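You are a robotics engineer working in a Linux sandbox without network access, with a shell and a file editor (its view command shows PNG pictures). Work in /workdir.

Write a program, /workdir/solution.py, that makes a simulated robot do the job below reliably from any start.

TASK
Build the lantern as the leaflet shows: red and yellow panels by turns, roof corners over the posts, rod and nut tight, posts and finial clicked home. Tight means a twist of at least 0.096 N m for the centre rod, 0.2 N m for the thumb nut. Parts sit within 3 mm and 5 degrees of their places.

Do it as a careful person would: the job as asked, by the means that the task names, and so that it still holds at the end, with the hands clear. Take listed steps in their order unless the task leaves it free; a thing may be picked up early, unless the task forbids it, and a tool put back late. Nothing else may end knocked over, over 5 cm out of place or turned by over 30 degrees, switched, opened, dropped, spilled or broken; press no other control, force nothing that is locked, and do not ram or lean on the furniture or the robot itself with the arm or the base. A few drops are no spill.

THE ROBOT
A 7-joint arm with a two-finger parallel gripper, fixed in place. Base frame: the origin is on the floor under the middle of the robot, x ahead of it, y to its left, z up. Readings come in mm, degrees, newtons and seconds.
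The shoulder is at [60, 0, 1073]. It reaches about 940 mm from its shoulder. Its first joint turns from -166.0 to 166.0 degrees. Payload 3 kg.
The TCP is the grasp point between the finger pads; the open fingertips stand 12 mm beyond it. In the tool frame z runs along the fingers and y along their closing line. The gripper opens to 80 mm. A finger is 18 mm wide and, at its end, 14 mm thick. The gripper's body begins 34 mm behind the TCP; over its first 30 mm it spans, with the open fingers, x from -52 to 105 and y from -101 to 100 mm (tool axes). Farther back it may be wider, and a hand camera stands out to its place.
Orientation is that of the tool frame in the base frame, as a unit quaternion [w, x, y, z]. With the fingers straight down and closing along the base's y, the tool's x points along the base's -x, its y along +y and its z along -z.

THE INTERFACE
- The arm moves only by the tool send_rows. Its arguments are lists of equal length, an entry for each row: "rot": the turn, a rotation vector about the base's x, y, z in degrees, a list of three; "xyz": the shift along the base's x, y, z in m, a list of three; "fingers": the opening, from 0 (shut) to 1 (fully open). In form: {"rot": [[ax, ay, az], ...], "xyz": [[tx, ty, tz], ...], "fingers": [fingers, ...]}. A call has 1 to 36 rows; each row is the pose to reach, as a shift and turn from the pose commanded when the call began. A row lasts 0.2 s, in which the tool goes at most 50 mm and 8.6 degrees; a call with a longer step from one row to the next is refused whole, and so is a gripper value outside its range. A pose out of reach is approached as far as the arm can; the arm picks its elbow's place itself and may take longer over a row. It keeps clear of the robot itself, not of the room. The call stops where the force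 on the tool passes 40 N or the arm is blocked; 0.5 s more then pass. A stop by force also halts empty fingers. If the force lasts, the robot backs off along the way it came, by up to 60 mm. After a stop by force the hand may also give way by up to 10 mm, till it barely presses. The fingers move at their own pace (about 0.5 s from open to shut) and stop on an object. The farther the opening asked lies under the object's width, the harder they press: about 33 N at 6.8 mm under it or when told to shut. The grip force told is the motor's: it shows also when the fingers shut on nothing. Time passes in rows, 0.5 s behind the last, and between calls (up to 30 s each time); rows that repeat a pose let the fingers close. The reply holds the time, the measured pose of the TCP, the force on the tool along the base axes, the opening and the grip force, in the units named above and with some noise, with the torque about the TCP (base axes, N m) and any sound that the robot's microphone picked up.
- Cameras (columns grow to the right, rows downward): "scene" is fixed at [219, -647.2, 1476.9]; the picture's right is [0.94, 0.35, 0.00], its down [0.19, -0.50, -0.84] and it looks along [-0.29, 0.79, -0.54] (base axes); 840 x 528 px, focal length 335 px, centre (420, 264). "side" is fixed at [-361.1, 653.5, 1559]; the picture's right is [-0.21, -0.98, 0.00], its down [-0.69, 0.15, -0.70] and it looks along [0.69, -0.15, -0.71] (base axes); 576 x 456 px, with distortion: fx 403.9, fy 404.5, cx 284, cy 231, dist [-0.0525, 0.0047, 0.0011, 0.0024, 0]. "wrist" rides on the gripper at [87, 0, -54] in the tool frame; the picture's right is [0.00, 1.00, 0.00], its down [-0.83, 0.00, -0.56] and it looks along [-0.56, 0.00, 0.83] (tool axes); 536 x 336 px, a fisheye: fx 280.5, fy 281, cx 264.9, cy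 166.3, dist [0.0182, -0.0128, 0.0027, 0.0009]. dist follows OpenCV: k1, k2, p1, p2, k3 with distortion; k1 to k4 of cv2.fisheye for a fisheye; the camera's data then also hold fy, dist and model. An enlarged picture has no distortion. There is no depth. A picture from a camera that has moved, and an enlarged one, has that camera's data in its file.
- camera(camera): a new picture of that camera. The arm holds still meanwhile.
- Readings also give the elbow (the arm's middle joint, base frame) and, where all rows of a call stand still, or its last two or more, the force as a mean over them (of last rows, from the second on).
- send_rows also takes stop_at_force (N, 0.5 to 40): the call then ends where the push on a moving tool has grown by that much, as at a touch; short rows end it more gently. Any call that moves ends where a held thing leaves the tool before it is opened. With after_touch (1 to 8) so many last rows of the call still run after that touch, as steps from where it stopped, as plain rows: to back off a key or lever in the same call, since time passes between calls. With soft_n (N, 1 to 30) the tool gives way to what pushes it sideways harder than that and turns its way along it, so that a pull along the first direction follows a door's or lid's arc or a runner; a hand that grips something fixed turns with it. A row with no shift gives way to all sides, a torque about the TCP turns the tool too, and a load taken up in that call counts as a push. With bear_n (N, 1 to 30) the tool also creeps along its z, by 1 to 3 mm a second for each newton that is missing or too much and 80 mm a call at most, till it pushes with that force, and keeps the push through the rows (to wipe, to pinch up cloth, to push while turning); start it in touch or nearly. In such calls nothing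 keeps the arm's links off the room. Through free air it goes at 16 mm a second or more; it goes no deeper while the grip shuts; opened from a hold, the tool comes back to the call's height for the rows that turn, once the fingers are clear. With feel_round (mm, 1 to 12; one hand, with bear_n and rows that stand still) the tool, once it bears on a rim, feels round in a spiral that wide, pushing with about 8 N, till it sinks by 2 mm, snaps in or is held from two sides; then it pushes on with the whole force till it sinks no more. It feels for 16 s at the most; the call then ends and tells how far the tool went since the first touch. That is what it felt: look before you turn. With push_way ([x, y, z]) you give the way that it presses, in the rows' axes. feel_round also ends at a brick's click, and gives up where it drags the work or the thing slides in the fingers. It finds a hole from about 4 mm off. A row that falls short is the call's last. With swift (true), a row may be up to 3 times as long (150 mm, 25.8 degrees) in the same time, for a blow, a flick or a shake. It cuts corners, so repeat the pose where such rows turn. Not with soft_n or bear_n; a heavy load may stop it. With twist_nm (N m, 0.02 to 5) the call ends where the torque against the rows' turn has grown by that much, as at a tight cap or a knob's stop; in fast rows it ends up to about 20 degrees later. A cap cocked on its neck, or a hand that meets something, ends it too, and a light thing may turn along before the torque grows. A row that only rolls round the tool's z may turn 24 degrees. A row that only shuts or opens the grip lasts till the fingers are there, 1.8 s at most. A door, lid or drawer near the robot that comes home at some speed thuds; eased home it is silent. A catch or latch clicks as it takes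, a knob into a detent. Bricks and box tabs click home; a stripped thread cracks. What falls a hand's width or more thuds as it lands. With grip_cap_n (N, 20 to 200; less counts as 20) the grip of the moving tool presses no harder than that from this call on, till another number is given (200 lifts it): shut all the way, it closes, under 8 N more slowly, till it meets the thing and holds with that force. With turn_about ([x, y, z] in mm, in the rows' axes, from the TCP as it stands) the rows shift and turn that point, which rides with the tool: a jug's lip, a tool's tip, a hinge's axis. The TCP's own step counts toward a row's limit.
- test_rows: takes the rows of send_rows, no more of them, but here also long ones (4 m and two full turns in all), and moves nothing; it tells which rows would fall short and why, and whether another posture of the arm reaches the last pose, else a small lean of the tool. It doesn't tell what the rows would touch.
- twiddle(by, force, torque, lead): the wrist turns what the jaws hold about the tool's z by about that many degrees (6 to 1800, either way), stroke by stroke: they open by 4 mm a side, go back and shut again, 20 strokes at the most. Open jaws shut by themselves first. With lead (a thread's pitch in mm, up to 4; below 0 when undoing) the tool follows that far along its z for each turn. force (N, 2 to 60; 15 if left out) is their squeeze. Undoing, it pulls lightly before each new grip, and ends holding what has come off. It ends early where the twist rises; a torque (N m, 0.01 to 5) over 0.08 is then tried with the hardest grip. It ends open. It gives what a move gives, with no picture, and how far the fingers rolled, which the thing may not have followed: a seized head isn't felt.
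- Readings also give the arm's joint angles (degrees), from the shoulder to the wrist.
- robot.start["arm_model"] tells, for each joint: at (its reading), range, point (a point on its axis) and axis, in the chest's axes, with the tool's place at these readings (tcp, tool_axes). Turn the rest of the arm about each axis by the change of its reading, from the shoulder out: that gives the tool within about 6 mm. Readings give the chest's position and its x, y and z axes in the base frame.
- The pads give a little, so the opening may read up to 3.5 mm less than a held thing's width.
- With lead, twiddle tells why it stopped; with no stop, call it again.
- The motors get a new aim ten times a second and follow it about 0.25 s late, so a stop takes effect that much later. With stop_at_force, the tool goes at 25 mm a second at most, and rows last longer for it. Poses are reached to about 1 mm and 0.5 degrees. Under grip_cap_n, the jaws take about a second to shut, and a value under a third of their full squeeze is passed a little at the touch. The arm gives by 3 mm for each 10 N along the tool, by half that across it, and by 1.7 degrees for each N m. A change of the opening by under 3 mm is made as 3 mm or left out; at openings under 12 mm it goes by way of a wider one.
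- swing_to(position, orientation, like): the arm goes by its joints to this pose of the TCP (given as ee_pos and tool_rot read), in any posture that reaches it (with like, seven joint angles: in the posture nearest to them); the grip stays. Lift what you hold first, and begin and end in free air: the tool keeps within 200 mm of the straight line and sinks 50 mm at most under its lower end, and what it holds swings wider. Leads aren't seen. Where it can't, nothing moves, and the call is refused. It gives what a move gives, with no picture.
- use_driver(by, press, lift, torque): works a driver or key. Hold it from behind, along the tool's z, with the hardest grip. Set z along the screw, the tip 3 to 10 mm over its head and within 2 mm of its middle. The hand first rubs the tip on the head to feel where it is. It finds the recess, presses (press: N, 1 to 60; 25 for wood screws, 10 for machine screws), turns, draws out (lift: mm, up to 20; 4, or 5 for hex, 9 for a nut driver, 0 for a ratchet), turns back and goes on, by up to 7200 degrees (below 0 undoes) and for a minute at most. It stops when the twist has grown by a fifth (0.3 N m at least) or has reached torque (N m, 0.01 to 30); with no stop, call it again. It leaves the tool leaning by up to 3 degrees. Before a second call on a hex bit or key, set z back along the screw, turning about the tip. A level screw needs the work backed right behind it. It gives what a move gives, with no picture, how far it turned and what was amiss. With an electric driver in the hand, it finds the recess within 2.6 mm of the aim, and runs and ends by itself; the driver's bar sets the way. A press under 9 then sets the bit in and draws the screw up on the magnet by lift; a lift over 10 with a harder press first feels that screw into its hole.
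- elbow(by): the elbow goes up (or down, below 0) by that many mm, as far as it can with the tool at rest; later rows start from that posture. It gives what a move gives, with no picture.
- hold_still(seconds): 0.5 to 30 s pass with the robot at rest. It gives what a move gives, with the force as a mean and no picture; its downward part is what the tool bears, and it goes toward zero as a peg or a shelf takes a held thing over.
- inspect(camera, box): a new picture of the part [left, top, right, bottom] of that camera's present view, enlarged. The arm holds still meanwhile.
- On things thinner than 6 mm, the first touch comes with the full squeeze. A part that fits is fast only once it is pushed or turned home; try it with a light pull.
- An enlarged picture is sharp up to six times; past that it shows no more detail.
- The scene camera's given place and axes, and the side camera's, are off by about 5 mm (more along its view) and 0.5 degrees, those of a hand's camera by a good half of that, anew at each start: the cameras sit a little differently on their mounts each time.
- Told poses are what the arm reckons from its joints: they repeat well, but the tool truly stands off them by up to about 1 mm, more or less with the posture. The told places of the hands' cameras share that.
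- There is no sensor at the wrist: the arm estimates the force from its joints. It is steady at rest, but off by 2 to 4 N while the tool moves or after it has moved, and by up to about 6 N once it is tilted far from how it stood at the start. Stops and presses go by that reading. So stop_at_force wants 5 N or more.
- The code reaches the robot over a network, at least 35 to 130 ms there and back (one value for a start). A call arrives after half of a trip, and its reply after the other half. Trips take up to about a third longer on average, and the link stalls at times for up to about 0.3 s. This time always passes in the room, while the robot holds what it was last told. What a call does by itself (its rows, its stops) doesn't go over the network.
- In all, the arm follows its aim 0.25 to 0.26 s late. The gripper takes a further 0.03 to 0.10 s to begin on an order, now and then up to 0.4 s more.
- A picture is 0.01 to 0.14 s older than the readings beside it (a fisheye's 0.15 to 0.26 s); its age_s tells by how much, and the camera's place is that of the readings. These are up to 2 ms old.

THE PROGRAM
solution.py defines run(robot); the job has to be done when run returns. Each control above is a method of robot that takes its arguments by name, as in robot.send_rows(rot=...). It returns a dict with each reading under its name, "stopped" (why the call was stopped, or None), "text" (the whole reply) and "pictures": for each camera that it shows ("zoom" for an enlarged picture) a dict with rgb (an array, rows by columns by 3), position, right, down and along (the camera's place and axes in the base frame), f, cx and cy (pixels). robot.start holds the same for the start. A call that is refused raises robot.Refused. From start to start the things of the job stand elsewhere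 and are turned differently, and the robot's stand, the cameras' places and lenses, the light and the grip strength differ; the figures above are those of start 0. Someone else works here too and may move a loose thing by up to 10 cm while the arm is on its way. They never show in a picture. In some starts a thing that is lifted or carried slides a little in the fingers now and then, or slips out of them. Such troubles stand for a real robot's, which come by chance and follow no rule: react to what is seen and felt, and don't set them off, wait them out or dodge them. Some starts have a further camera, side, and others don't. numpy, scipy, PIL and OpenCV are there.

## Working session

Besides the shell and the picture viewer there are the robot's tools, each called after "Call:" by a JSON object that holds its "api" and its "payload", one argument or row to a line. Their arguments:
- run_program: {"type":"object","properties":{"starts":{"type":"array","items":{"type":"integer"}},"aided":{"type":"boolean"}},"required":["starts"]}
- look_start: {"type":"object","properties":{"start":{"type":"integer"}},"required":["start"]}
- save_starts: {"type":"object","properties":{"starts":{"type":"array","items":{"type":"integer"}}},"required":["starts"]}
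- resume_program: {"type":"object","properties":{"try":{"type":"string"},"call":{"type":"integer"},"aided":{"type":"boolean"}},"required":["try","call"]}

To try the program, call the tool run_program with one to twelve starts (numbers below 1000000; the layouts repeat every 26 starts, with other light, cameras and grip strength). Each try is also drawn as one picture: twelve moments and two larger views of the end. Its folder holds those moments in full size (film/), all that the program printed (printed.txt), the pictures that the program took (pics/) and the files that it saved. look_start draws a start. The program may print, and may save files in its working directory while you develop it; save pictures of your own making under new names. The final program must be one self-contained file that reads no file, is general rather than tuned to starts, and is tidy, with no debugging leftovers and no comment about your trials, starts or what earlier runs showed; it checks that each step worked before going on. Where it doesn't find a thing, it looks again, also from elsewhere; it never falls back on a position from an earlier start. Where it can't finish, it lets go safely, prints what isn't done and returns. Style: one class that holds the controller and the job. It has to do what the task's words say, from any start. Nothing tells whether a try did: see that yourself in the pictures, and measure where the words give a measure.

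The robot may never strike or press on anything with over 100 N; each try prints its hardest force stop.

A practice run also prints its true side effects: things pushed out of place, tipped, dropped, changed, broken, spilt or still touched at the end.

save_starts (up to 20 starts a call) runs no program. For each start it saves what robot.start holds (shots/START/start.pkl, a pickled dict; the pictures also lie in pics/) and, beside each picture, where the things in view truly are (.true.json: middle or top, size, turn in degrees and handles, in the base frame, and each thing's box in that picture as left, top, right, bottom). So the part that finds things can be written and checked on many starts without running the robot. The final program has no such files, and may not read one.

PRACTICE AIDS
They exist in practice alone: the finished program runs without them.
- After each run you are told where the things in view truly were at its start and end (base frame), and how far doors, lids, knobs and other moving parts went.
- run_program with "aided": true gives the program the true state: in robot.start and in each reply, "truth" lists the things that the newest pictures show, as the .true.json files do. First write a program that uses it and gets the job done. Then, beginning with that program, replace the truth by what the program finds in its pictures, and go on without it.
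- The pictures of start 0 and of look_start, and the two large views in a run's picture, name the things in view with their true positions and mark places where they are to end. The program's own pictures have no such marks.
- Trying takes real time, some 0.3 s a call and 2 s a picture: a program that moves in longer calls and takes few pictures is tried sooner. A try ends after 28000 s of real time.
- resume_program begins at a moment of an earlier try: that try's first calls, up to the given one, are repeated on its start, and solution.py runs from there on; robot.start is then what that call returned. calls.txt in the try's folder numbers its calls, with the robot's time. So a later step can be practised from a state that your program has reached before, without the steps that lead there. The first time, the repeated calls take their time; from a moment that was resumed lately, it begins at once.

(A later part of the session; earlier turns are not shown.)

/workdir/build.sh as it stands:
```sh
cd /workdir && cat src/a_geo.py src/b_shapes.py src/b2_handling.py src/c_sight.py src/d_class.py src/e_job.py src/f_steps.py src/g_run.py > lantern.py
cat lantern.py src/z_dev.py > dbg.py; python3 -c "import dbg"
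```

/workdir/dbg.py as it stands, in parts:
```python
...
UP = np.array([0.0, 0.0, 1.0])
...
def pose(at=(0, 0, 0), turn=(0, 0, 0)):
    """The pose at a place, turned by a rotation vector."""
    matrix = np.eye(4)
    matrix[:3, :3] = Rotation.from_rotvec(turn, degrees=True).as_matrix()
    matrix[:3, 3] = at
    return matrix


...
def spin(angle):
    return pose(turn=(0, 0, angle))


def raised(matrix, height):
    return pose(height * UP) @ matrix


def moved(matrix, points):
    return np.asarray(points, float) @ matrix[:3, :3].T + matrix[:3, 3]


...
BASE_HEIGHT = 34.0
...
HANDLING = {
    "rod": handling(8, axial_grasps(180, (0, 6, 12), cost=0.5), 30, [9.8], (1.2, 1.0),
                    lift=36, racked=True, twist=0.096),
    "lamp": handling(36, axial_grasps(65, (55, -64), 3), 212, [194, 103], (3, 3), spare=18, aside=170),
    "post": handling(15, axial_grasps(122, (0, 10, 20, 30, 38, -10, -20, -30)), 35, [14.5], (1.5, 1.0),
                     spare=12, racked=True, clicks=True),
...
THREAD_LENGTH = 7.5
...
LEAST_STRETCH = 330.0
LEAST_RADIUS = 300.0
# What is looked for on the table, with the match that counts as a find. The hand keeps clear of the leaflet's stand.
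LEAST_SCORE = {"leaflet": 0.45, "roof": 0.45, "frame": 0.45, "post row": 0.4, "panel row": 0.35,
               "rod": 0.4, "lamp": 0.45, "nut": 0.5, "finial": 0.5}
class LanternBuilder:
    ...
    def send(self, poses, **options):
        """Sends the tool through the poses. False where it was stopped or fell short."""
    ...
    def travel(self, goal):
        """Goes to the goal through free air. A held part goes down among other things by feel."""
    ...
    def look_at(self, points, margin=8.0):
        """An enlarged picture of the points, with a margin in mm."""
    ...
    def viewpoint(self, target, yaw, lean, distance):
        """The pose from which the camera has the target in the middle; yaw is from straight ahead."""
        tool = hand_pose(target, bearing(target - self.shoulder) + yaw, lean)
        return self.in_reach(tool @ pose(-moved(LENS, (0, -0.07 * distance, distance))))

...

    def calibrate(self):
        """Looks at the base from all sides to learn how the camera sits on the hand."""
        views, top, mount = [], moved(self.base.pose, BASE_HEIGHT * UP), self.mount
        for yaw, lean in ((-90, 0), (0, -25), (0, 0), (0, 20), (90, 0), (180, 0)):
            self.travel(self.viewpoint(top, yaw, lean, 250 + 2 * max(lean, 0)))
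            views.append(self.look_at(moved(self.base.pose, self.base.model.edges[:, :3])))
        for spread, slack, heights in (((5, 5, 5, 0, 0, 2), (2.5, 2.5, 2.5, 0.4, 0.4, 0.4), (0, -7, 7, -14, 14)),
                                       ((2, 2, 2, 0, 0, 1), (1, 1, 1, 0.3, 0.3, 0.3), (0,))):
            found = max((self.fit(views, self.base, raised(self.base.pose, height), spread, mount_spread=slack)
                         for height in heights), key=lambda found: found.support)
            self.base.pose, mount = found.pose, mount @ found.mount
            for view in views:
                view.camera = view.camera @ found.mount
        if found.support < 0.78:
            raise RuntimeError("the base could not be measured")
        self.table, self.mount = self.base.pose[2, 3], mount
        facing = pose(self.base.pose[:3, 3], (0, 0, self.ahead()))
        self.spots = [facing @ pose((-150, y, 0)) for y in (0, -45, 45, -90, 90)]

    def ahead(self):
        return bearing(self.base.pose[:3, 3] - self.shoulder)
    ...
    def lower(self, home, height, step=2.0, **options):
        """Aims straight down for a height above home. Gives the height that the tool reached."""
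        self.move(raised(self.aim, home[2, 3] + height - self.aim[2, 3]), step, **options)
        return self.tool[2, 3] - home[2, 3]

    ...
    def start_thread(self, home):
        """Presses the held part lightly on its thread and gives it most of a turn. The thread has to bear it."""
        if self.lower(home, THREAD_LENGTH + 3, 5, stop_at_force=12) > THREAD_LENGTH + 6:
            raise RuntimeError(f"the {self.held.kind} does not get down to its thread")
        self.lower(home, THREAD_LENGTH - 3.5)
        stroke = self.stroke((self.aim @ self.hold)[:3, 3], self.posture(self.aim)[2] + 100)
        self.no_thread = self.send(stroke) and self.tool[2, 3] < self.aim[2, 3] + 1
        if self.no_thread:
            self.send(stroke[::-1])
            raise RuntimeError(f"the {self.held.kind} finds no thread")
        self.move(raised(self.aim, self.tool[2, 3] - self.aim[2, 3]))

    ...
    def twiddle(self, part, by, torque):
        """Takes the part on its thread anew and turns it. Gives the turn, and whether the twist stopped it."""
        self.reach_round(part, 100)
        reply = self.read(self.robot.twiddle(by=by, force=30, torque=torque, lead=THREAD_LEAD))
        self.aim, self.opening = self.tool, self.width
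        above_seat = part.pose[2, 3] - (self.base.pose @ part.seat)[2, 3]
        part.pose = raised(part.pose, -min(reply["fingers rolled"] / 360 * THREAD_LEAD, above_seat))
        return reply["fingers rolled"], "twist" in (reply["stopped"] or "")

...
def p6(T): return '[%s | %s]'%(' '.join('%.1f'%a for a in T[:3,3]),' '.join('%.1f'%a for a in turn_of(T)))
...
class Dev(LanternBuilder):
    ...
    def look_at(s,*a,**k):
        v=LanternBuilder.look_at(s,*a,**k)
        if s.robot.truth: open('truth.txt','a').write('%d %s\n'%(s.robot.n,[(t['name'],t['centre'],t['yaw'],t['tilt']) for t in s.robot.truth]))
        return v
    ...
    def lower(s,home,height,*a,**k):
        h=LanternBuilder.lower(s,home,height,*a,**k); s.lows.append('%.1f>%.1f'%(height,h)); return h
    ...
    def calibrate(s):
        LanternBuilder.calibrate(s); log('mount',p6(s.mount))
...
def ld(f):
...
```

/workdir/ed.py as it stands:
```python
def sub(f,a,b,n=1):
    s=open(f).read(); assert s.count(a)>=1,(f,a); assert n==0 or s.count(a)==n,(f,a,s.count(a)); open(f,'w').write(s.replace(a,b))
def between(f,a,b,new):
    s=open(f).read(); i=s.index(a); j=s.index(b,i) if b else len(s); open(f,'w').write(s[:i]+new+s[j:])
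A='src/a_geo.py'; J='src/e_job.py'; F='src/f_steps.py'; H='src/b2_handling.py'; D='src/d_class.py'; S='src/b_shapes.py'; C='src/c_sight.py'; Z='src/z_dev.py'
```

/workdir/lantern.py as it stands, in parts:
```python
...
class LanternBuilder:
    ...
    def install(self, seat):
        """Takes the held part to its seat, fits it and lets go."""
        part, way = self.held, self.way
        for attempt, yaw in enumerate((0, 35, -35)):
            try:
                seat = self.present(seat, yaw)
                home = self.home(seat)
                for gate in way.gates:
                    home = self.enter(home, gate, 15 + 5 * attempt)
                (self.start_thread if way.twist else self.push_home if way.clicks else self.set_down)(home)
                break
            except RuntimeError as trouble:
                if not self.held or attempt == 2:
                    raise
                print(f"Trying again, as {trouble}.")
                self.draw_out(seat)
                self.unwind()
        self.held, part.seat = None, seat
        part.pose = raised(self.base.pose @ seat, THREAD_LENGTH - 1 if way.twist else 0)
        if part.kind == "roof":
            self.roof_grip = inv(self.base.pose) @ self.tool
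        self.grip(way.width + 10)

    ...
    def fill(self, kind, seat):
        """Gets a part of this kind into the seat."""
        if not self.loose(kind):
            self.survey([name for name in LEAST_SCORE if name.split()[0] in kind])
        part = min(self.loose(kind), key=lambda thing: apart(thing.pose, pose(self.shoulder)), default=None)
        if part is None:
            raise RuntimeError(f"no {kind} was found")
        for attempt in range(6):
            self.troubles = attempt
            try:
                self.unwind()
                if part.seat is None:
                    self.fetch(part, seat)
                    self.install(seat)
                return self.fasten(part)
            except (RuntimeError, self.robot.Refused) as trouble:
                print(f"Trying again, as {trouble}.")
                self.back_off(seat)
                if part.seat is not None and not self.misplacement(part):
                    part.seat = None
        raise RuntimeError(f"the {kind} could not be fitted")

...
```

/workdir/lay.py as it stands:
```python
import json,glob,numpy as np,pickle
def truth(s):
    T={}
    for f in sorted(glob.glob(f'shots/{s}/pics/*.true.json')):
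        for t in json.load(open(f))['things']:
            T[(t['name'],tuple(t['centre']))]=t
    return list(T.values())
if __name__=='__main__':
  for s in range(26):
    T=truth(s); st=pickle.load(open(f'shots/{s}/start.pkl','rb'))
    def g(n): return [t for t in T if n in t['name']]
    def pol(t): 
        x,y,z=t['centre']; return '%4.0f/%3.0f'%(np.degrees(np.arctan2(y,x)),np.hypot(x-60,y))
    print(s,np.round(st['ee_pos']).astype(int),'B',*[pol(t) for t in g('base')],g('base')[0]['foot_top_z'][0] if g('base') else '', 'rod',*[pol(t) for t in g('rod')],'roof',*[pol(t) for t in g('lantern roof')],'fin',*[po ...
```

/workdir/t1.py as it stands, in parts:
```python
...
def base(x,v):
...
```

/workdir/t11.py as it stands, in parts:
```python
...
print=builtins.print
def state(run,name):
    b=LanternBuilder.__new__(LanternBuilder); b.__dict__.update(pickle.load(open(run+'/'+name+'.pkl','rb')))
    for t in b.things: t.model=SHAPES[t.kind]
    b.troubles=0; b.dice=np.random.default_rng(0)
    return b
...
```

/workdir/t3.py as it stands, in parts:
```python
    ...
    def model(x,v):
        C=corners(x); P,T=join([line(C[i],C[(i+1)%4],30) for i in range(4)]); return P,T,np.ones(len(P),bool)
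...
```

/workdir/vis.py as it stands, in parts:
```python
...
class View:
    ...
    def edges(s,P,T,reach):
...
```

```bash
cd /workdir && W=230 ./lg 044_start69 2 | grep -v " search"; awk '$1>=92 && $1<=100' runs/044_start69/trace.txt | cut -c1-150;  W=230 ./lg 044_start69 11 | grep -v " search" | grep -v "test_rows" | head -50; awk '$1>=648 && $1<=658' runs/044_start69/trace.txt | cut -c1-150
```

```text
--- step 2 lamp at [0 0 34.0 | 0 0 0]
 joints [20, 17, 37, 111, -12, 56, -79]
 fit23 #69 lantern q=0.99 seen 0.98 d [0.5 0.3 -0.2 | 0 0 -0.1] true-fit [ 0.2 -1.7 2.4] tilt 0/0.0 yaw 29
 fit25 #73 lamp q=0.80 seen 0.85 d [0 0 0.2 | 0.1 -0.1 0] settle 0 of 0.80 0.80 true-fit [ 0.2 -1.6 1.2] tilt 0/0.2 yaw 132
 plan lamp H pick [ 12. -54. 12.] 459 tests 1 0.3s
 fit26 #76 lamp q=0.66 seen 0.65 d [-1.1 -1.4 -0.4 | 0 0 0] true-fit [ 1.3 -0.2 1.6] tilt 0/0.2 yaw 132
 picked #80 w 35.0 g 31
 fit27 #82 lantern q=1.00 seen 0.93 d [0.1 -0.5 0.2 | 0 0 0] true-fit [ 0.1 -1.1 2.2] tilt 0/0.0 yaw 29
 fit28 #83 lamp held q=1.00 seen 0.58 d [0.1 -0.3 1.5 | 0 0.8 0] foot [ 0.6 -0.3 0.8] first 1.00 true-fit [0.1 0.5 3.3] tilt 71/70.7 yaw 148
 put [ 19. -53. 19.] 422
 entered #92 gate 194 at [0. 0.] calls 6 191.3>191.2
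 entered #96 gate 103 at [0. 0.] calls 4 100.3>101.0
 #97 send_rows {'stop_at_force': 12}: out of reach, approached as far as the arm can: row 1 (row 1: joint 1, 6 at its end (1 is at the shoulder); short by 6.0 mm and 0 degrees)
!! Trying again, as the lamp does not come to rest on its seat.
 joints [152, -35, -88, 139, 41, -18, -74] UNWOUND [53, -32, 1, 137, 1, 70, 0]
 fit29 #102 lantern q=0.99 seen 0.93 d [-0.8 1.6 -0.2 | 0 0 0.5] true-fit [ 1. -3.3 2.6] tilt 0/0.0 yaw 29
 fit30 #103 lamp held q=0.96 seen 0.56 d [-0.2 0 0.1 | -0.1 0.1 0.2] foot [-0.1 0.3 0.1] first 0.96 true-fit [0.5 0. 3.1] tilt 71/70.9 yaw -176
 put [ 18. -53. 19.] 422
 entered #109 gate 194 at [0. 0.] calls 3 191.3>191.9
 entered #115 gate 103 at [0. 0.] calls 6 100.3>100.8
 lows 4.0>4.7 -4.5>-0.3 -0.3>-0.2
 fit31 #121 lamp q=0.82 seen 0.56 d [-0.2 -0.1 0.2 | 0.2 0.1 0] true-fit [ 0.3 -0.5 2. ] tilt 0/0.2 yaw 176
92 send_rows t361.9 [411.3, 489.3, 1030.0] w35.0 g31 F[-1.9, 0.2, 0.8] J[155, -37, -93, 140, 33, -21, -68] 
93 send_rows t366.1 [411.7, 489.8, 948.8] w35.0 g30 F[-1.7, -0.2, -0.6] J[164, -55, -102, 139, 31, -33, -80] {'stop_at_force': 12}
94 send_rows t367.1 [411.7, 489.8, 948.9] w35.0 g31 F[-2.0, -0.3, -0.6] J[164, -55, -102, 139, 31, -33, -80] 
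95 send_rows t368.0 [411.7, 489.7, 947.6] w35.0 g31 F[-1.3, -0.4, -0.6] J[164, -55, -102, 139, 30, -33, -80] 
96 send_rows t370.0 [411.8, 488.0, 939.8] w35.0 g31 F[-2.0, 0.7, -0.5] J[164, -56, -103, 139, 29, -33, -81] 
97 send_rows t370.7 [411.8, 488.0, 939.8] w35.0 g31 F[-2.0, 0.8, -0.5] J[164, -56, -103, 139, 29, -33, -81] {'stop_at_force': 12}
98 send_rows t373.9 [411.9, 488.0, 1051.4] w35.0 g31 F[-2.7, 1.3, -2.3] J[152, -35, -88, 139, 41, -18, -74] 
99 send_rows t377.8 [294.5, 323.4, 1168.2] w35.0 g30 F[-0.8, -0.4, -1.0] J[62, -32, -7, 137, -4, 71, 4] 
100 swing_to t378.8 [293.7, 324.5, 1167.9] w35.0 g31 F[-1.5, -0.8, -1.4] J[53, -32, 1, 137, 1, 70, 0] {'position': [293.92673353913335, 324.3661512942
--- step 11 red panel at [-58.5 33.8 16.0 | 0 0 -120.0]
 joints [78, 36, -39, 95, 26, 82, 1]
 plan red panel H pick [-6. 23. 16.] 679 tests 1 0.1s
 fit78 #379 red panel q=0.85 seen 0.60 d [-1.6 -3.6 -0.1 | -0.1 -0.1 -0.1] true-fit [-0.1 1.6 3.3] tilt 0/0.1 yaw -135
 picked #383 w 4.0 g 31
 #385 send_rows {}: heard: thud
!! DEV DROP
 from [627.5 312.6 962.3 | -0.2 -0.2 44.8]
!! Trying again, as the red panel slipped out of the fingers.
 joints [47, 48, -38, 40, 18, 120, -25]
 fit82 #393 red panel q=0.72 seen 0.55 d [0.3 -0.1 0.6 | -4.2 6.5 -4.3] settle 32 of 0.51 0.50 0.35 0.48 0.47 0.32 0.36 0.55 0.51 0.51 0.48 0.40 0.33 0.38 0.37 0.41 0.47 0.48 0.38 0.42 0.48 0.45 0.38 0.51 0.30 0.49 0.46 0.42 0.41 
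 plan red panel H NONE tests 0 0s
 plan red panel 0 NONE tests 0 0s
 plan red panel 0 NONE tests 0 0s
 plan red panel 1 pick [-36. -12. 114.] 554 tests 1 1.1s
 fit83 #397 red panel q=0.67 seen 0.40 d [-0.8 -0.3 0 | 0 0 0.7] true-fit [ 5. -2.7 16.9] tilt 26/25.9 yaw -133
 picked #402 w 55.0 g 31
 fit84 #407 red panel held q=0.81 seen 0.53 d [-0.3 0.9 3.5 | -0.4 -0.4 0] foot [-0.7 1.2 3. ] first 0.81 true-fit [-2.9 4.3 19. ] tilt 0/0.7 yaw -129
 #410 send_rows {'stop_at_force': 8}: stopped in row 14: the force on the tool changed by as much as was asked; the commanded pose now lies on the row's line, as far along as the tool got
 put down #412 [251.6 423.2 738.3 | 0 0 54.5] [-62. 19. 73.]
 joints [123, 41, -35, 117, -30, 72, -37]
 fit93 #431 red panel q=0.75 seen 0.76 d [1.3 3.7 3.6 | -1.3 5.6 6.6] settle 30 of 0.64 0.73 0.41 0.55 0.61 0.32 0.72 0.52 0.71 0.62 0.55 0.50 0.58 0.63 0.52 0.58 0.29 0.46 0.64 0.59 0.51 0.47 0.57 0.67 0.46 0.45 0.33 0.17 0.48 0.
 plan red panel H NONE tests 0 0s
 plan red panel 0 NONE tests 0 0s
 plan red panel 0 NONE tests 0 0s
 plan red panel 1 NONE tests 0 0.2s
 plan red panel 1 NONE tests 68 1.6s
 plan red panel 2 NONE tests 12 1.4s
 plan red panel 2 NONE tests 54 1.7s
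 plan red panel 3 NONE tests 0 0s
 plan red panel 3 NONE tests 0 0s
!! NUDGE red panel
 #653 send_rows {}: out of reach, approached as far as the arm can: row 3 (row 3: joint 1 at its end (1 is at the shoulder); short by 7.0 mm and 6.0 degrees)
!! Trying again, as the arm did not get through.
 #655 send_rows {}: out of reach, approached as far as the arm can: row 1 (row 1: the arm can't take that pose from this posture; short by 13.0 mm and 0 degrees)
 joints [148, 0, -92, 170, -3, -10, -22] UNWOUND [55, -32, 1, 137, 1, 70, 0]
 fit97 #663 red panel q=0.87 seen 0.76 d [0 0 0 | 0.1 0.1 0] settle 0 of 0.87 0.86 0.34 0.55 0.55 0.39 0.88 0.58 0.68 0.72 0.56 0.60 0.68 0.68 0.58 0.29 0.56 0.19 0.57 0.53 0.25 0.86 0.53 0.50 0.52 0.87 0.86 0.61 0.39 0.59 0.50 0.
 plan red panel H NONE tests 0 0s
 plan red panel 0 NONE tests 0 0s
 plan red panel 0 NONE tests 0 0s
 plan red panel 1 pick [-25. 6. 77.] 422 tests 1 0.6s
 fit98 #666 red panel q=0.93 seen 0.50 d [-0.9 -0.5 0.4 | 0 0 0] true-fit [ 0.9 -0.3 3.3] tilt 90/89.8 yaw -129
 #669 send_rows {'stop_at_force': 7}: stopped in row 4: the force on the tool changed by as much as was asked; the commanded pose now lies on the row's line, as far along as the tool got
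 picked #671 w 54.8 g 31
 fit99 #676 red panel held q=0.99 seen 0.36 d [1.1 -0.2 0.2 | 0 -0.2 0.1] foot [ 0.9 -0. 0.5] first 0.98 true-fit [ 2.4 -1.4 1.9] tilt 179/0.5 yaw -126
 #678 send_rows {'stop_at_force': 8}: stopped in row 4: the force on the tool changed by as much as was asked; the commanded pose now lies on the row's line, as far along as the tool got
 put down #680 [398.1 318.6 738.3 | 0 0 54.5] [ 61. 19. 108.]
 joints [14, 29, 6, 117, 45, 84, -152]
 fit103 #687 red panel q=0.78 seen 0.75 d [-0.1 -0.1 0 | 0.1 -0.1 0.1] settle 0 of 0.78 0.77 0.63 0.75 0.60 0.57 0.66 0.39 0.52 0.48 0.48 0.48 0.42 0.54 0.47 0.40 0.47 0.41 0.78 0.63 0.43 0.59 0.36 0.35 0.29 0.44 true-fit [-0.5 -0
 plan red panel H pick [-5. 23. 12.] 481 tests 1 0.2s
652 send_rows t1099.9 [282.0, 316.3, 871.8] w0.0 g24 F[-0.8, 0.2, -0.6] J[135, -7, -86, 171, -7, -14, -14] 
653 send_rows t1101.2 [273.1, 324.4, 863.4] w0.0 g24 F[-0.5, -0.2, -1.2] J[148, 0, -93, 170, -3, -10, -22] 
654 send_rows t1102.8 [273.1, 324.4, 863.5] w0.0 g24 F[-0.3, -0.1, -1.4] J[148, 0, -92, 170, -3, -10, -22] 
655 send_rows t1103.5 [273.1, 324.4, 863.5] w0.0 g24 F[-0.5, -0.1, -1.2] J[148, 0, -92, 170, -3, -10, -22] 
656 send_rows t1107.7 [279.0, 334.5, 1168.0] w0.0 g24 F[0.2, -0.4, -0.6] J[108, -44, -39, 135, -28, 78, 25] 
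657 swing_to t1110.0 [279.5, 334.5, 1168.2] w0.0 g24 F[-0.9, 0.2, 0.7] J[55, -32, 1, 137, 1, 70, 0] {'position': [279.5683438931396, 334.2497306115618
658 send_rows t1112.3 [291.1, 372.5, 905.9] w0.0 g24 F[-0.6, -0.4, -0.9] J[53, 1, 5, 143, 2, 44, 9] 
```

```bash
cd /workdir && W=230 ./lg 044_start72 9 | grep -v " search" | head -24; W=230 ./lg 044_start72 13 | grep -v " search\|test_rows\|NONE" | head -50; cat t18.py | head -30
```

```text
--- step 9 red panel at [0 -67.5 16.0 | 0 0 0]
 joints [-2, 18, -2, 118, 1, 44, -16]
 plan red panel H pick [ 8. -23. 19.] 574 tests 1 0s
 fit101 #411 red panel q=0.90 seen 0.59 d [-0.1 1.8 0 | 0.1 0.1 0] true-fit [ 1.2 -1.4 0.2] tilt 0/0.1 yaw -179
 picked #415 w 3.9 g 38
 #417 send_rows {}: heard: thud
!! DEV DROP
 from [616.3 -33.4 1022.5 | 1.1 38.8 -3.2]
!! Trying again, as the red panel slipped out of the fingers.
 joints [-3, 25, 0, 66, 0, 104, 0]
 fit110 #437 red panel q=0.91 seen 0.73 d [0 0 0 | 0 0 0] settle 0 of 0.91 0.92 0.41 0.55 0.58 0.44 0.46 0.73 0.66 0.75 0.59 0.40 0.33 0.35 0.35 0.59 0.67 0.94 0.57 0.61 0.31 0.62 0.48 0.36 0.54 0.26 0.25 0.94 0.29 0.54 0.56 0.37 
 plan red panel H NONE tests 0 0.1s
 plan red panel 0 NONE tests 0 0.1s
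 plan red panel 0 NONE tests 0 0s
 plan red panel 1 NONE tests 0 0.2s
 plan red panel 1 NONE tests 0 0.1s
 plan red panel 2 NONE tests 0 0.6s
 plan red panel 2 NONE tests 0 0.7s
 plan red panel 3 NONE tests 0 0.4s
 plan red panel 3 NONE tests 0 0.4s
!! NUDGE red panel
!! Trying again, as the arm finds no way to take the red panel.
 joints [-26, 4, 18, 134, 13, 17, -23]
 fit114 #445 red panel q=0.94 seen 0.75 d [0 0 0 | 0 0 0] settle 0 of 0.94 0.94 0.44 0.48 0.54 0.43 0.44 0.69 0.66 0.71 0.59 0.39 0.40 0.38 0.31 0.40 0.38 0.47 0.45 0.62 0.26 0.37 0.62 0.57 0.49 0.56 0.82 0.51 0.53 0.35 0.67 0.52 
--- step 13 yellow panel at [-58.5 -33.8 16.0 | 0 0 -60.0]
 joints [-6, 37, 13, 90, -39, 51, 91]
 plan yellow panel H pick [ 13. -20. 32.] 667 tests 1 0s
 fit170 #642 yellow panel q=0.92 seen 0.59 d [0.6 1.7 0 | 0 0.3 0.1] true-fit [ 0.5 -0.4 0.2] tilt 0/0.3 yaw -179
 picked #646 w 3.9 g 38
 #648 send_rows {}: heard: thud
!! DEV DROP
 from [693.3 -218.4 1006.1 | 5.6 19.7 -1.9]
!! Trying again, as the yellow panel slipped out of the fingers.
 joints [-45, 31, 36, 66, -12, 85, -10]
 fit189 #686 yellow panel q=0.85 seen 0.75 d [0.5 -4.7 1.4 | 1.2 -4.9 -2.5] settle 29 of 0.75 0.85 0.46 0.63 0.65 0.44 0.60 0.56 0.68 0.60 0.53 0.43 0.50 0.45 0.37 0.50 0.68 0.41 0.85 0.71 0.44 0.44 0.57 0.31 0.83 0.66 0.62 0.42 0
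 plan yellow panel 1 pick [-19. 14. -97.] 695 tests 1 0.9s
 fit190 #690 yellow panel q=0.89 seen 0.58 d [0 -0.2 -0.4 | -0.1 0.1 0] true-fit [-0.2 -0.3 0.5] tilt 95/85.2 yaw 139
 #693 send_rows {'stop_at_force': 7}: stopped in row 9: the force on the tool changed by as much as was asked; the commanded pose now lies on the row's line, as far along as the tool got
 picked #695 w 54.9 g 38
 fit191 #699 yellow panel held q=0.67 seen 0.54 d [-1.2 0.3 1.3 | -0.3 0.5 -0.5] foot [-0.8 1. 1.9] first 0.67 true-fit [-0.8 -1.5 0.7] tilt 179/0.6 yaw 174
 #701 send_rows {'stop_at_force': 8}: stopped in row 4: the force on the tool changed by as much as was asked; the commanded pose now lies on the row's line, as far along as the tool got
 put down #703 [574.3 -120.2 740.1 | 0 0 176.7] [ 61. 17. -75.]
 joints [-80, 57, 51, 107, 13, 68, 53] UNWOUND [-18, -32, 0, 137, 0, 70, 0]
 fit205 #729 yellow panel q=0.88 seen 0.75 d [0 0 0 | 0.1 0.1 0] settle 0 of 0.88 0.89 0.33 0.88 0.89 0.34 0.89 0.57 0.59 0.65 0.63 0.63 0.64 0.58 0.54 0.35 0.34 0.69 0.23 0.49 0.37 0.42 0.89 0.89 0.76 0.38 0.40 0.62 0.69 0.90 0.8
 plan yellow panel 1 pick [ 38. 4. -84.] 487 tests 1 0.6s
 fit206 #733 yellow panel q=0.18 seen 0.50 d [4.8 -1.1 0 | 0 0 1.7] true-fit [-48.3 43.5 0.6] tilt 90/90.1 yaw 176
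!! Trying again, as the yellow panel is not where it was.
 joints [-44, 25, 24, 124, 35, 50, 47]
 fit215 #753 yellow panel q=0.83 seen 0.76 d [0 0 0 | 0.1 0.1 0] settle 0 of 0.83 0.83 0.29 0.82 0.82 0.27 0.82 0.47 0.61 0.60 0.50 0.51 0.59 0.62 0.47 0.26 0.52 0.34 0.26 0.54 0.58 0.54 0.75 0.41 0.57 0.84 0.31 0.39 0.40 0.44 0.3
 plan yellow panel 1 pick [-26. 4. 81.] 436 tests 1 1.4s
 fit216 #756 yellow panel q=1.00 seen 0.50 d [-0.1 -0.3 -0.2 | 0 0 0.1] true-fit [ 0.5 -0.1 0.6] tilt 90/90.0 yaw 176
 #758 send_rows {'stop_at_force': 12}: stopped in row 2: the force on the tool changed by as much as was asked; the commanded pose now lies on the row's line, as far along as the tool got
 picked #760 w 54.6 g 38
 fit217 #764 yellow panel held q=0.98 seen 0.34 d [0.6 0.1 0.2 | 0.1 0.1 -0.2] foot [ 0.6 -0.3 0.1] first 0.98 true-fit [-0.3 0.4 1. ] tilt 179/0.4 yaw 42
 #766 send_rows {'stop_at_force': 8}: stopped in row 5: the force on the tool changed by as much as was asked; the commanded pose now lies on the row's line, as far along as the tool got
 put down #768 [579.5 -30.4 740.1 | 0 0 -138.3] [-49. -41. -50.]
 joints [-72, 86, 78, 153, -152, 120, 118] UNWOUND [2, -32, 0, 137, 0, 70, 0]
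 fit221 #776 yellow panel q=0.82 seen 0.75 d [0.1 -0.1 -0.2 | -0.2 -0.1 0.3] settle 0 of 0.82 0.86 0.47 0.70 0.61 0.46 0.44 0.42 0.49 0.51 0.57 0.52 0.34 0.56 0.46 0.62 0.31 0.50 0.54 0.42 0.50 0.38 0.40 0.45 0.35 0.36 true-fit [0
 plan yellow panel H pick [ 17. -17. 46.] 371 tests 1 0.2s
 fit222 #779 yellow panel q=0.89 seen 0.76 d [0 0.4 0.1 | 0.3 0 0] true-fit [0.4 0. 0.4] tilt 180/0.2 yaw 42
 picked #783 w 3.9 g 38
 fit223 #785 lantern q=0.91 seen 0.51 d [-0.3 -1.5 0.3 | 0 0 -0.7] true-fit [ 0.3 0.6 -0.3] tilt 0/0.0 yaw -3
 fit224 #787 yellow panel held q=0.88 seen 0.76 d [-0.1 0.2 0 | 0.2 -0.2 0.1] foot [-0.5 -0.1 0.1] first 0.88 true-fit [0.1 0. 0.2] tilt 141/38.9 yaw -4
 fit225 #792 lantern q=0.96 seen 0.13 d [0.1 1.6 0 | 0 0 0.2] true-fit [ 0.3 -1. -0.3] tilt 0/0.0 yaw -3
 put [ 2. -24. 6.] 497
 entered #809 gate 15 at [-1. -0.] calls 16 12.3>17.0 12.3>17.0 12.3>12.5
 lows 4.0>4.0 -4.5>-0.7 -0.7>-0.6
 fit226 #815 yellow panel q=0.85 seen 0.17 d [0 0.2 -0.5 | -1.6 -0.1 0.3] true-fit [ 1.2 -0.7 0.3] tilt 178/1.6 yaw -4
from t11 import *
# survey regression: old score > new score, shift
for run in sys.argv[1:]:
    b0=state(run,'step01'); out=[]; order=['base','leaflet','roof','frame','post','panel','rod','lamp','nut','finial']; last={}
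    for l in open(run+'/log.txt'):
        if l.startswith('--- step'): break
        m=re.match(r' search(\d+) #\d+ (\w+ ?[a-z]*) (\d\.\d+)',l)
        if m: last[m.group(2)]=m
    for kind,m in last.items():
        d=ld(run+'/fit%03d.pkl'%int(m.group(1))); b=state(run,'step01'); i=order.index(kind.split()[0]); V=d['views']
        b.things=[t for t in b.things if order.index('panel' if 'panel' in t.kind else t.kind)<i]; b.racks=b.racks[:max(0,min(i-4,3))]
        if kind=='base': r=b.search('base',V,[pose(h*UP,(0,0,a)) for a in range(0,60,12) for h in b.shoulder[2]-np.arange(220,450,16)],b.floor_plan(10),(8,8,8,0,0,5))
        else: r=b.search(kind,V,b.rests(kind),b.bare_places(V),(15,15,2,0,0,4) if kind=='leaflet' else (5,5,1,0,0,2 if 'row' in kind else 6))
        mid=r.model.middle; out.append('%s %s>%.2f/%.0f'%(kind[:4],m.group(3)[1:],r.score,norm(moved(r.pose-d['result'],mid))))
    print(run[5:],*out,flush=True)
```

```bash
cd /workdir && for r in runs/042_* runs/043_* runs/044_*; do echo $r $(grep -m7 -E "^ (search|fit)[0-9]+ #[0-9]+ base" $r/log.txt | sed -E 's/.*base (q=)?([0-9.]+).*/\2/' | tr '\n' ' ') $(grep -m1 -E "^ fit[0-9]+ #[0-9]+ base" $r/log.txt | grep -o "d \[[^|]*"); done; cat t11.py
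```

```text
runs/042_start53 0.75 0.97 0.97 0.97 0.98 0.97 0.98 d [-3.1 1.2 3.2
runs/042_start54 0.79 0.99 0.99 0.99 0.99 0.99 0.99 d [-2.0 -0.2 1.7
runs/042_start55 0.77 0.99 0.99 0.99 0.99 0.99 0.99 d [1.1 -3.5 -1.9
runs/042_start56 0.73 0.99 0.99 0.99 0.99 0.99 0.99 d [-0.5 3.5 -1.4
runs/042_start57 0.73 0.99 0.99 0.99 0.99 0.99 0.99 d [-0.6 1.0 0.9
runs/042_start58 0.73 0.99 0.99 0.99 0.99 0.99 0.99 d [2.5 2.8 -6.3
runs/042_start59 0.75 0.99 0.99 0.99 0.76 0.99 0.99 d [-4.4 -3.2 4.9
runs/042_start60 0.75 0.99 0.99 0.99 0.99 0.99 0.99 d [-4.7 0.1 6.2
runs/042_start61 0.65 0.98 0.98 0.98 0.98 0.75 0.98 d [3.9 -0.3 -5.5
runs/042_start62 0.67 0.99 0.99 0.99 0.99 0.99 0.99 d [1.8 1.6 0.4
runs/042_start63 0.72 0.99 0.99 0.99 0.99 0.99 0.99 d [4.9 0.9 -1.8
runs/042_start64 0.73 1.00 1.00 1.00 1.00 1.00 1.00 d [0.6 -3.8 1.0
runs/043_start65 0.61 0.99 0.99 0.99 0.99 0.99 0.99 d [5.7 7.9 -4.9
runs/043_start66 0.73 0.96 0.96 0.96 0.96 0.96 0.96 d [-1.3 5.6 -2.5
runs/043_start67 0.80 0.83 0.83 0.83 0.83 0.83 0.83 d [-3.5 1.4 -0.4
runs/043_start68 0.68 0.99 0.99 0.99 0.99 0.99 0.99 d [3.0 4.9 -1.4
runs/044_start69 0.76 0.86 0.85 0.86 0.85 0.86 0.85 d [-1.7 5.3 -0.2
runs/044_start70 0.66 0.36 0.39 0.35 0.37 0.25 0.59 d [3.1 2.2 -4.9
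runs/044_start71 0.73 1.00 1.00 1.00 0.99 1.00 0.99 d [-0.1 2.3 5.8
runs/044_start72 0.71 1.00 1.00 1.00 1.00 1.00 1.00 d [5.0 1.5 -3.0
import sys,glob,re
from dbg import *
print=builtins.print
def state(run,name):
    b=LanternBuilder.__new__(LanternBuilder); b.__dict__.update(pickle.load(open(run+'/'+name+'.pkl','rb')))
    for t in b.things: t.model=SHAPES[t.kind]
    b.troubles=0; b.dice=np.random.default_rng(0)
    return b
if __name__=='__main__':
  for run in sorted(glob.glob('runs/038_*')):
    step=0; out=[]
    for l in open(run+'/log.txt'):
        if l.startswith('--- step'): step=int(l.split()[2])
        m=re.match(r' search(\d+) #\d+ (base|roof|frame) (\S+)',l)
        if not m: continue
        kind=m.group(2); d=ld(run+'/fit%03d.pkl'%int(m.group(1))); b=state(run,'step%02d'%max(step,1)); part=next(t for t in b.things if t.kind==kind); t=time.time()
        if kind=='base':
            b.things=[]; b.racks=[]
            r=b.search('base',d['views'],[pose(h*UP,(0,0,a)) for a in range(0,60,12) for h in b.shoulder[2]-np.arange(220,450,16)],b.floor_plan(10),(8,8,8,0,0,5))
        elif step==0:
            b.things=b.things[:2+(kind=='frame')]; b.racks=[]; r=b.search(kind,d['views'],b.rests(kind),b.table_places(d['views']),(5,5,1,0,0,6))
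        else: r=b.search(kind,d['views'],b.rests(kind),grid(12,3)+part.pose[:3,3]*(1,1,0),(3,3,1,0,0,6),part)
        out.append('%s %s>%.2f(%.0fs)'%(kind,m.group(3),r.score,time.time()-t))
    print(run[5:],*out)
```

```bash
cd /workdir && cat > /tmp/e3.py <<'EOF'
from ed import *
between(D,'    def calibrate(self):','        facing = pose(','''    def calibrate(self):
        """Looks at the base from all sides to learn how the camera sits on the hand."""
        views, top = [], moved(self.base.pose, BASE_HEIGHT * UP)
        for yaw, lean in ((-90, 0), (0, -25), (0, 0), (0, 20), (90, 0), (180, 0)):
            self.travel(self.viewpoint(top, yaw, lean, 250 + 2 * max(lean, 0)))
            views.append(self.look_at(moved(self.base.pose, self.base.model.edges[:, :3])))
        for _ in range(4):
            rough = max((self.fit(views, self.base, raised(self.base.pose, height), (5, 5, 5, 0, 0, 2),
                                  mount_spread=(2.5, 2.5, 2.5, 0.4, 0.4, 0.4)) for height in (0, -7, 7, -14, 14)),
                        key=lambda found: found.support)
            self.base.pose = rough.pose
            if rough.support > 0.78:
                break
        for view in views:
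            view.camera = view.camera @ rough.mount
        fine = self.fit(views, self.base, rough.pose, (2, 2, 2, 0, 0, 1), mount_spread=(1, 1, 1, 0.3, 0.3, 0.3))
        if fine.support < 0.78:
            raise RuntimeError("the base could not be measured")
        self.base.pose, self.table, self.mount = fine.pose, fine.pose[2, 3], self.mount @ rough.mount @ fine.mount
''')
sub(F,'self.lower(home, THREAD_LENGTH - 3.5)','self.lower(home, THREAD_LENGTH - 4.2)')
sub(F,'self.tool[2, 3] < self.aim[2, 3] + 1\n','self.tool[2, 3] < self.aim[2, 3] + 1.9\n')
sub(F,'''        self.aim, self.opening = self.tool, self.width
''','''        self.aim, self.opening = self.tool, HANDLING[part.kind].width + 10
        off_middle = self.joints[6] - LAST_JOINT_MIDDLE
        self.send([self.aim @ spin(-share * off_middle) for share in np.linspace(0, 0.25, 7)])
''')
sub(D,'''LEAST_RADIUS = 300.0
''','''LEAST_RADIUS = 300.0
LAST_JOINT_MIDDLE = -45.0
''')
EOF
python3 /tmp/e3.py; bash build.sh; python3 - <<'EOF'
import pickle
s=pickle.load(open('/workdir/shots/0/start.pkl','rb')); print(s['arm_model']['range'])
EOF
cat > t21.py <<'EOF'
from t11 import *
for run in sys.argv[1:]:
    d=ld(run+'/fit002.pkl'); b=state(run,'end'); b.base.pose=d['pose']; b.things=[b.base]; b.racks=[]; b.held=None; b.mount=np.eye(4); V=iter(d['views']); t=time.time()
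    b.travel=lambda g:None; b.viewpoint=lambda *a:None; b.look_at=lambda *a:next(V); Q=[]; f0=b.fit
    def fit(*a,**k): r=f0(*a,**k); Q.append(round(float(r.support),2)); return r
    b.fit=fit; b.calibrate(); print(run,p6(b.base.pose),p6(b.mount),Q,'%.0fs'%(time.time()-t))
EOF
python3 t21.py runs/044_start70 runs/044_start69 runs/043_start67; grep -h "^mount" runs/044_start69/log.txt runs/043_start67/log.txt
```

```text
[[-164.0, 164.0], [-99.0, 99.0], [-164.0, 164.0], [6.0, 174.0], [-164.0, 164.0], [-33.0, 179.0], [-209.0, 119.0]]
runs/044_start70 [482.4 450.0 739.6 | 0.0 0.0 12.8] [3.1 3.4 7.3 | -0.2 0.1 -0.1] [0.36, 0.39, 0.35, 0.37, 0.25, 0.62, 0.44, 0.99, 0.37, 0.99, 0.99] 5s
runs/044_start69 [412.0 493.0 738.3 | 0.0 0.0 28.6] [-0.3 0.6 3.8 | -0.1 0.4 -0.0] [0.86, 0.85, 0.86, 0.85, 0.86, 0.85] 3s
mount [-0.3 0.6 3.8 | -0.1 0.4 -0.0]
mount [0.7 -3.1 -0.4 | -0.2 0.4 0.2]Traceback (most recent call last):
  File "/workdir/t21.py", line 3, in <module>
    d=ld(run+'/fit002.pkl'); b=state(run,'end'); b.base.pose=d['pose']; b.things=[b.base]; b.racks=[]; b.held=None; b.mount=np.eye(4); V=iter(d['views']); t=time.time()
                               ~~~~~^^^^^^^^^^^
  File "/workdir/t11.py", line 6, in state
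    for t in b.things: t.model=SHAPES[t.kind]
                               ~~~~~~^^^^^^^^
KeyError: 'junk'
```

```bash
cd /workdir && python3 - <<'EOF'
from ed import *
sub(F,'''        except RuntimeError as trouble:
            print(f"Letting go here''','''        except (RuntimeError, self.robot.Refused) as trouble:
            print(f"Letting go here''')
EOF
bash build.sh && python3 mock.py 3 18 2>&1 | cut -c1-200; awk 'length>120' lantern.py | wc -l; cp lantern.py solution.py; rm -rf src_045; cp -r src src_045; grep -n "open(\|pickle\|truth\|debug" solution.py
```

```text
Trying again, as the roof has turned with the nut.
3 {'stretch': (714, 'yellow panel'), '-stretch': (-342, 'lamp'), '-rad': (-379, 'lamp'), 'yaw': (180, 'nut'), '-yaw': (100, 'rod'), '-room': (-1, 'post', ['fill', 'install', 'push_home', 'lower', 'low
Trying again, as the roof has turned with the nut.
18 {'stretch': (714, 'yellow panel'), '-stretch': (-367, 'rod'), '-rad': (-416, 'rod'), 'yaw': (180, 'nut'), '-yaw': (100, 'nut'), '-room': (0, 'post', ['fill', 'install', 'push_home', 'lower', 'lower
0
```

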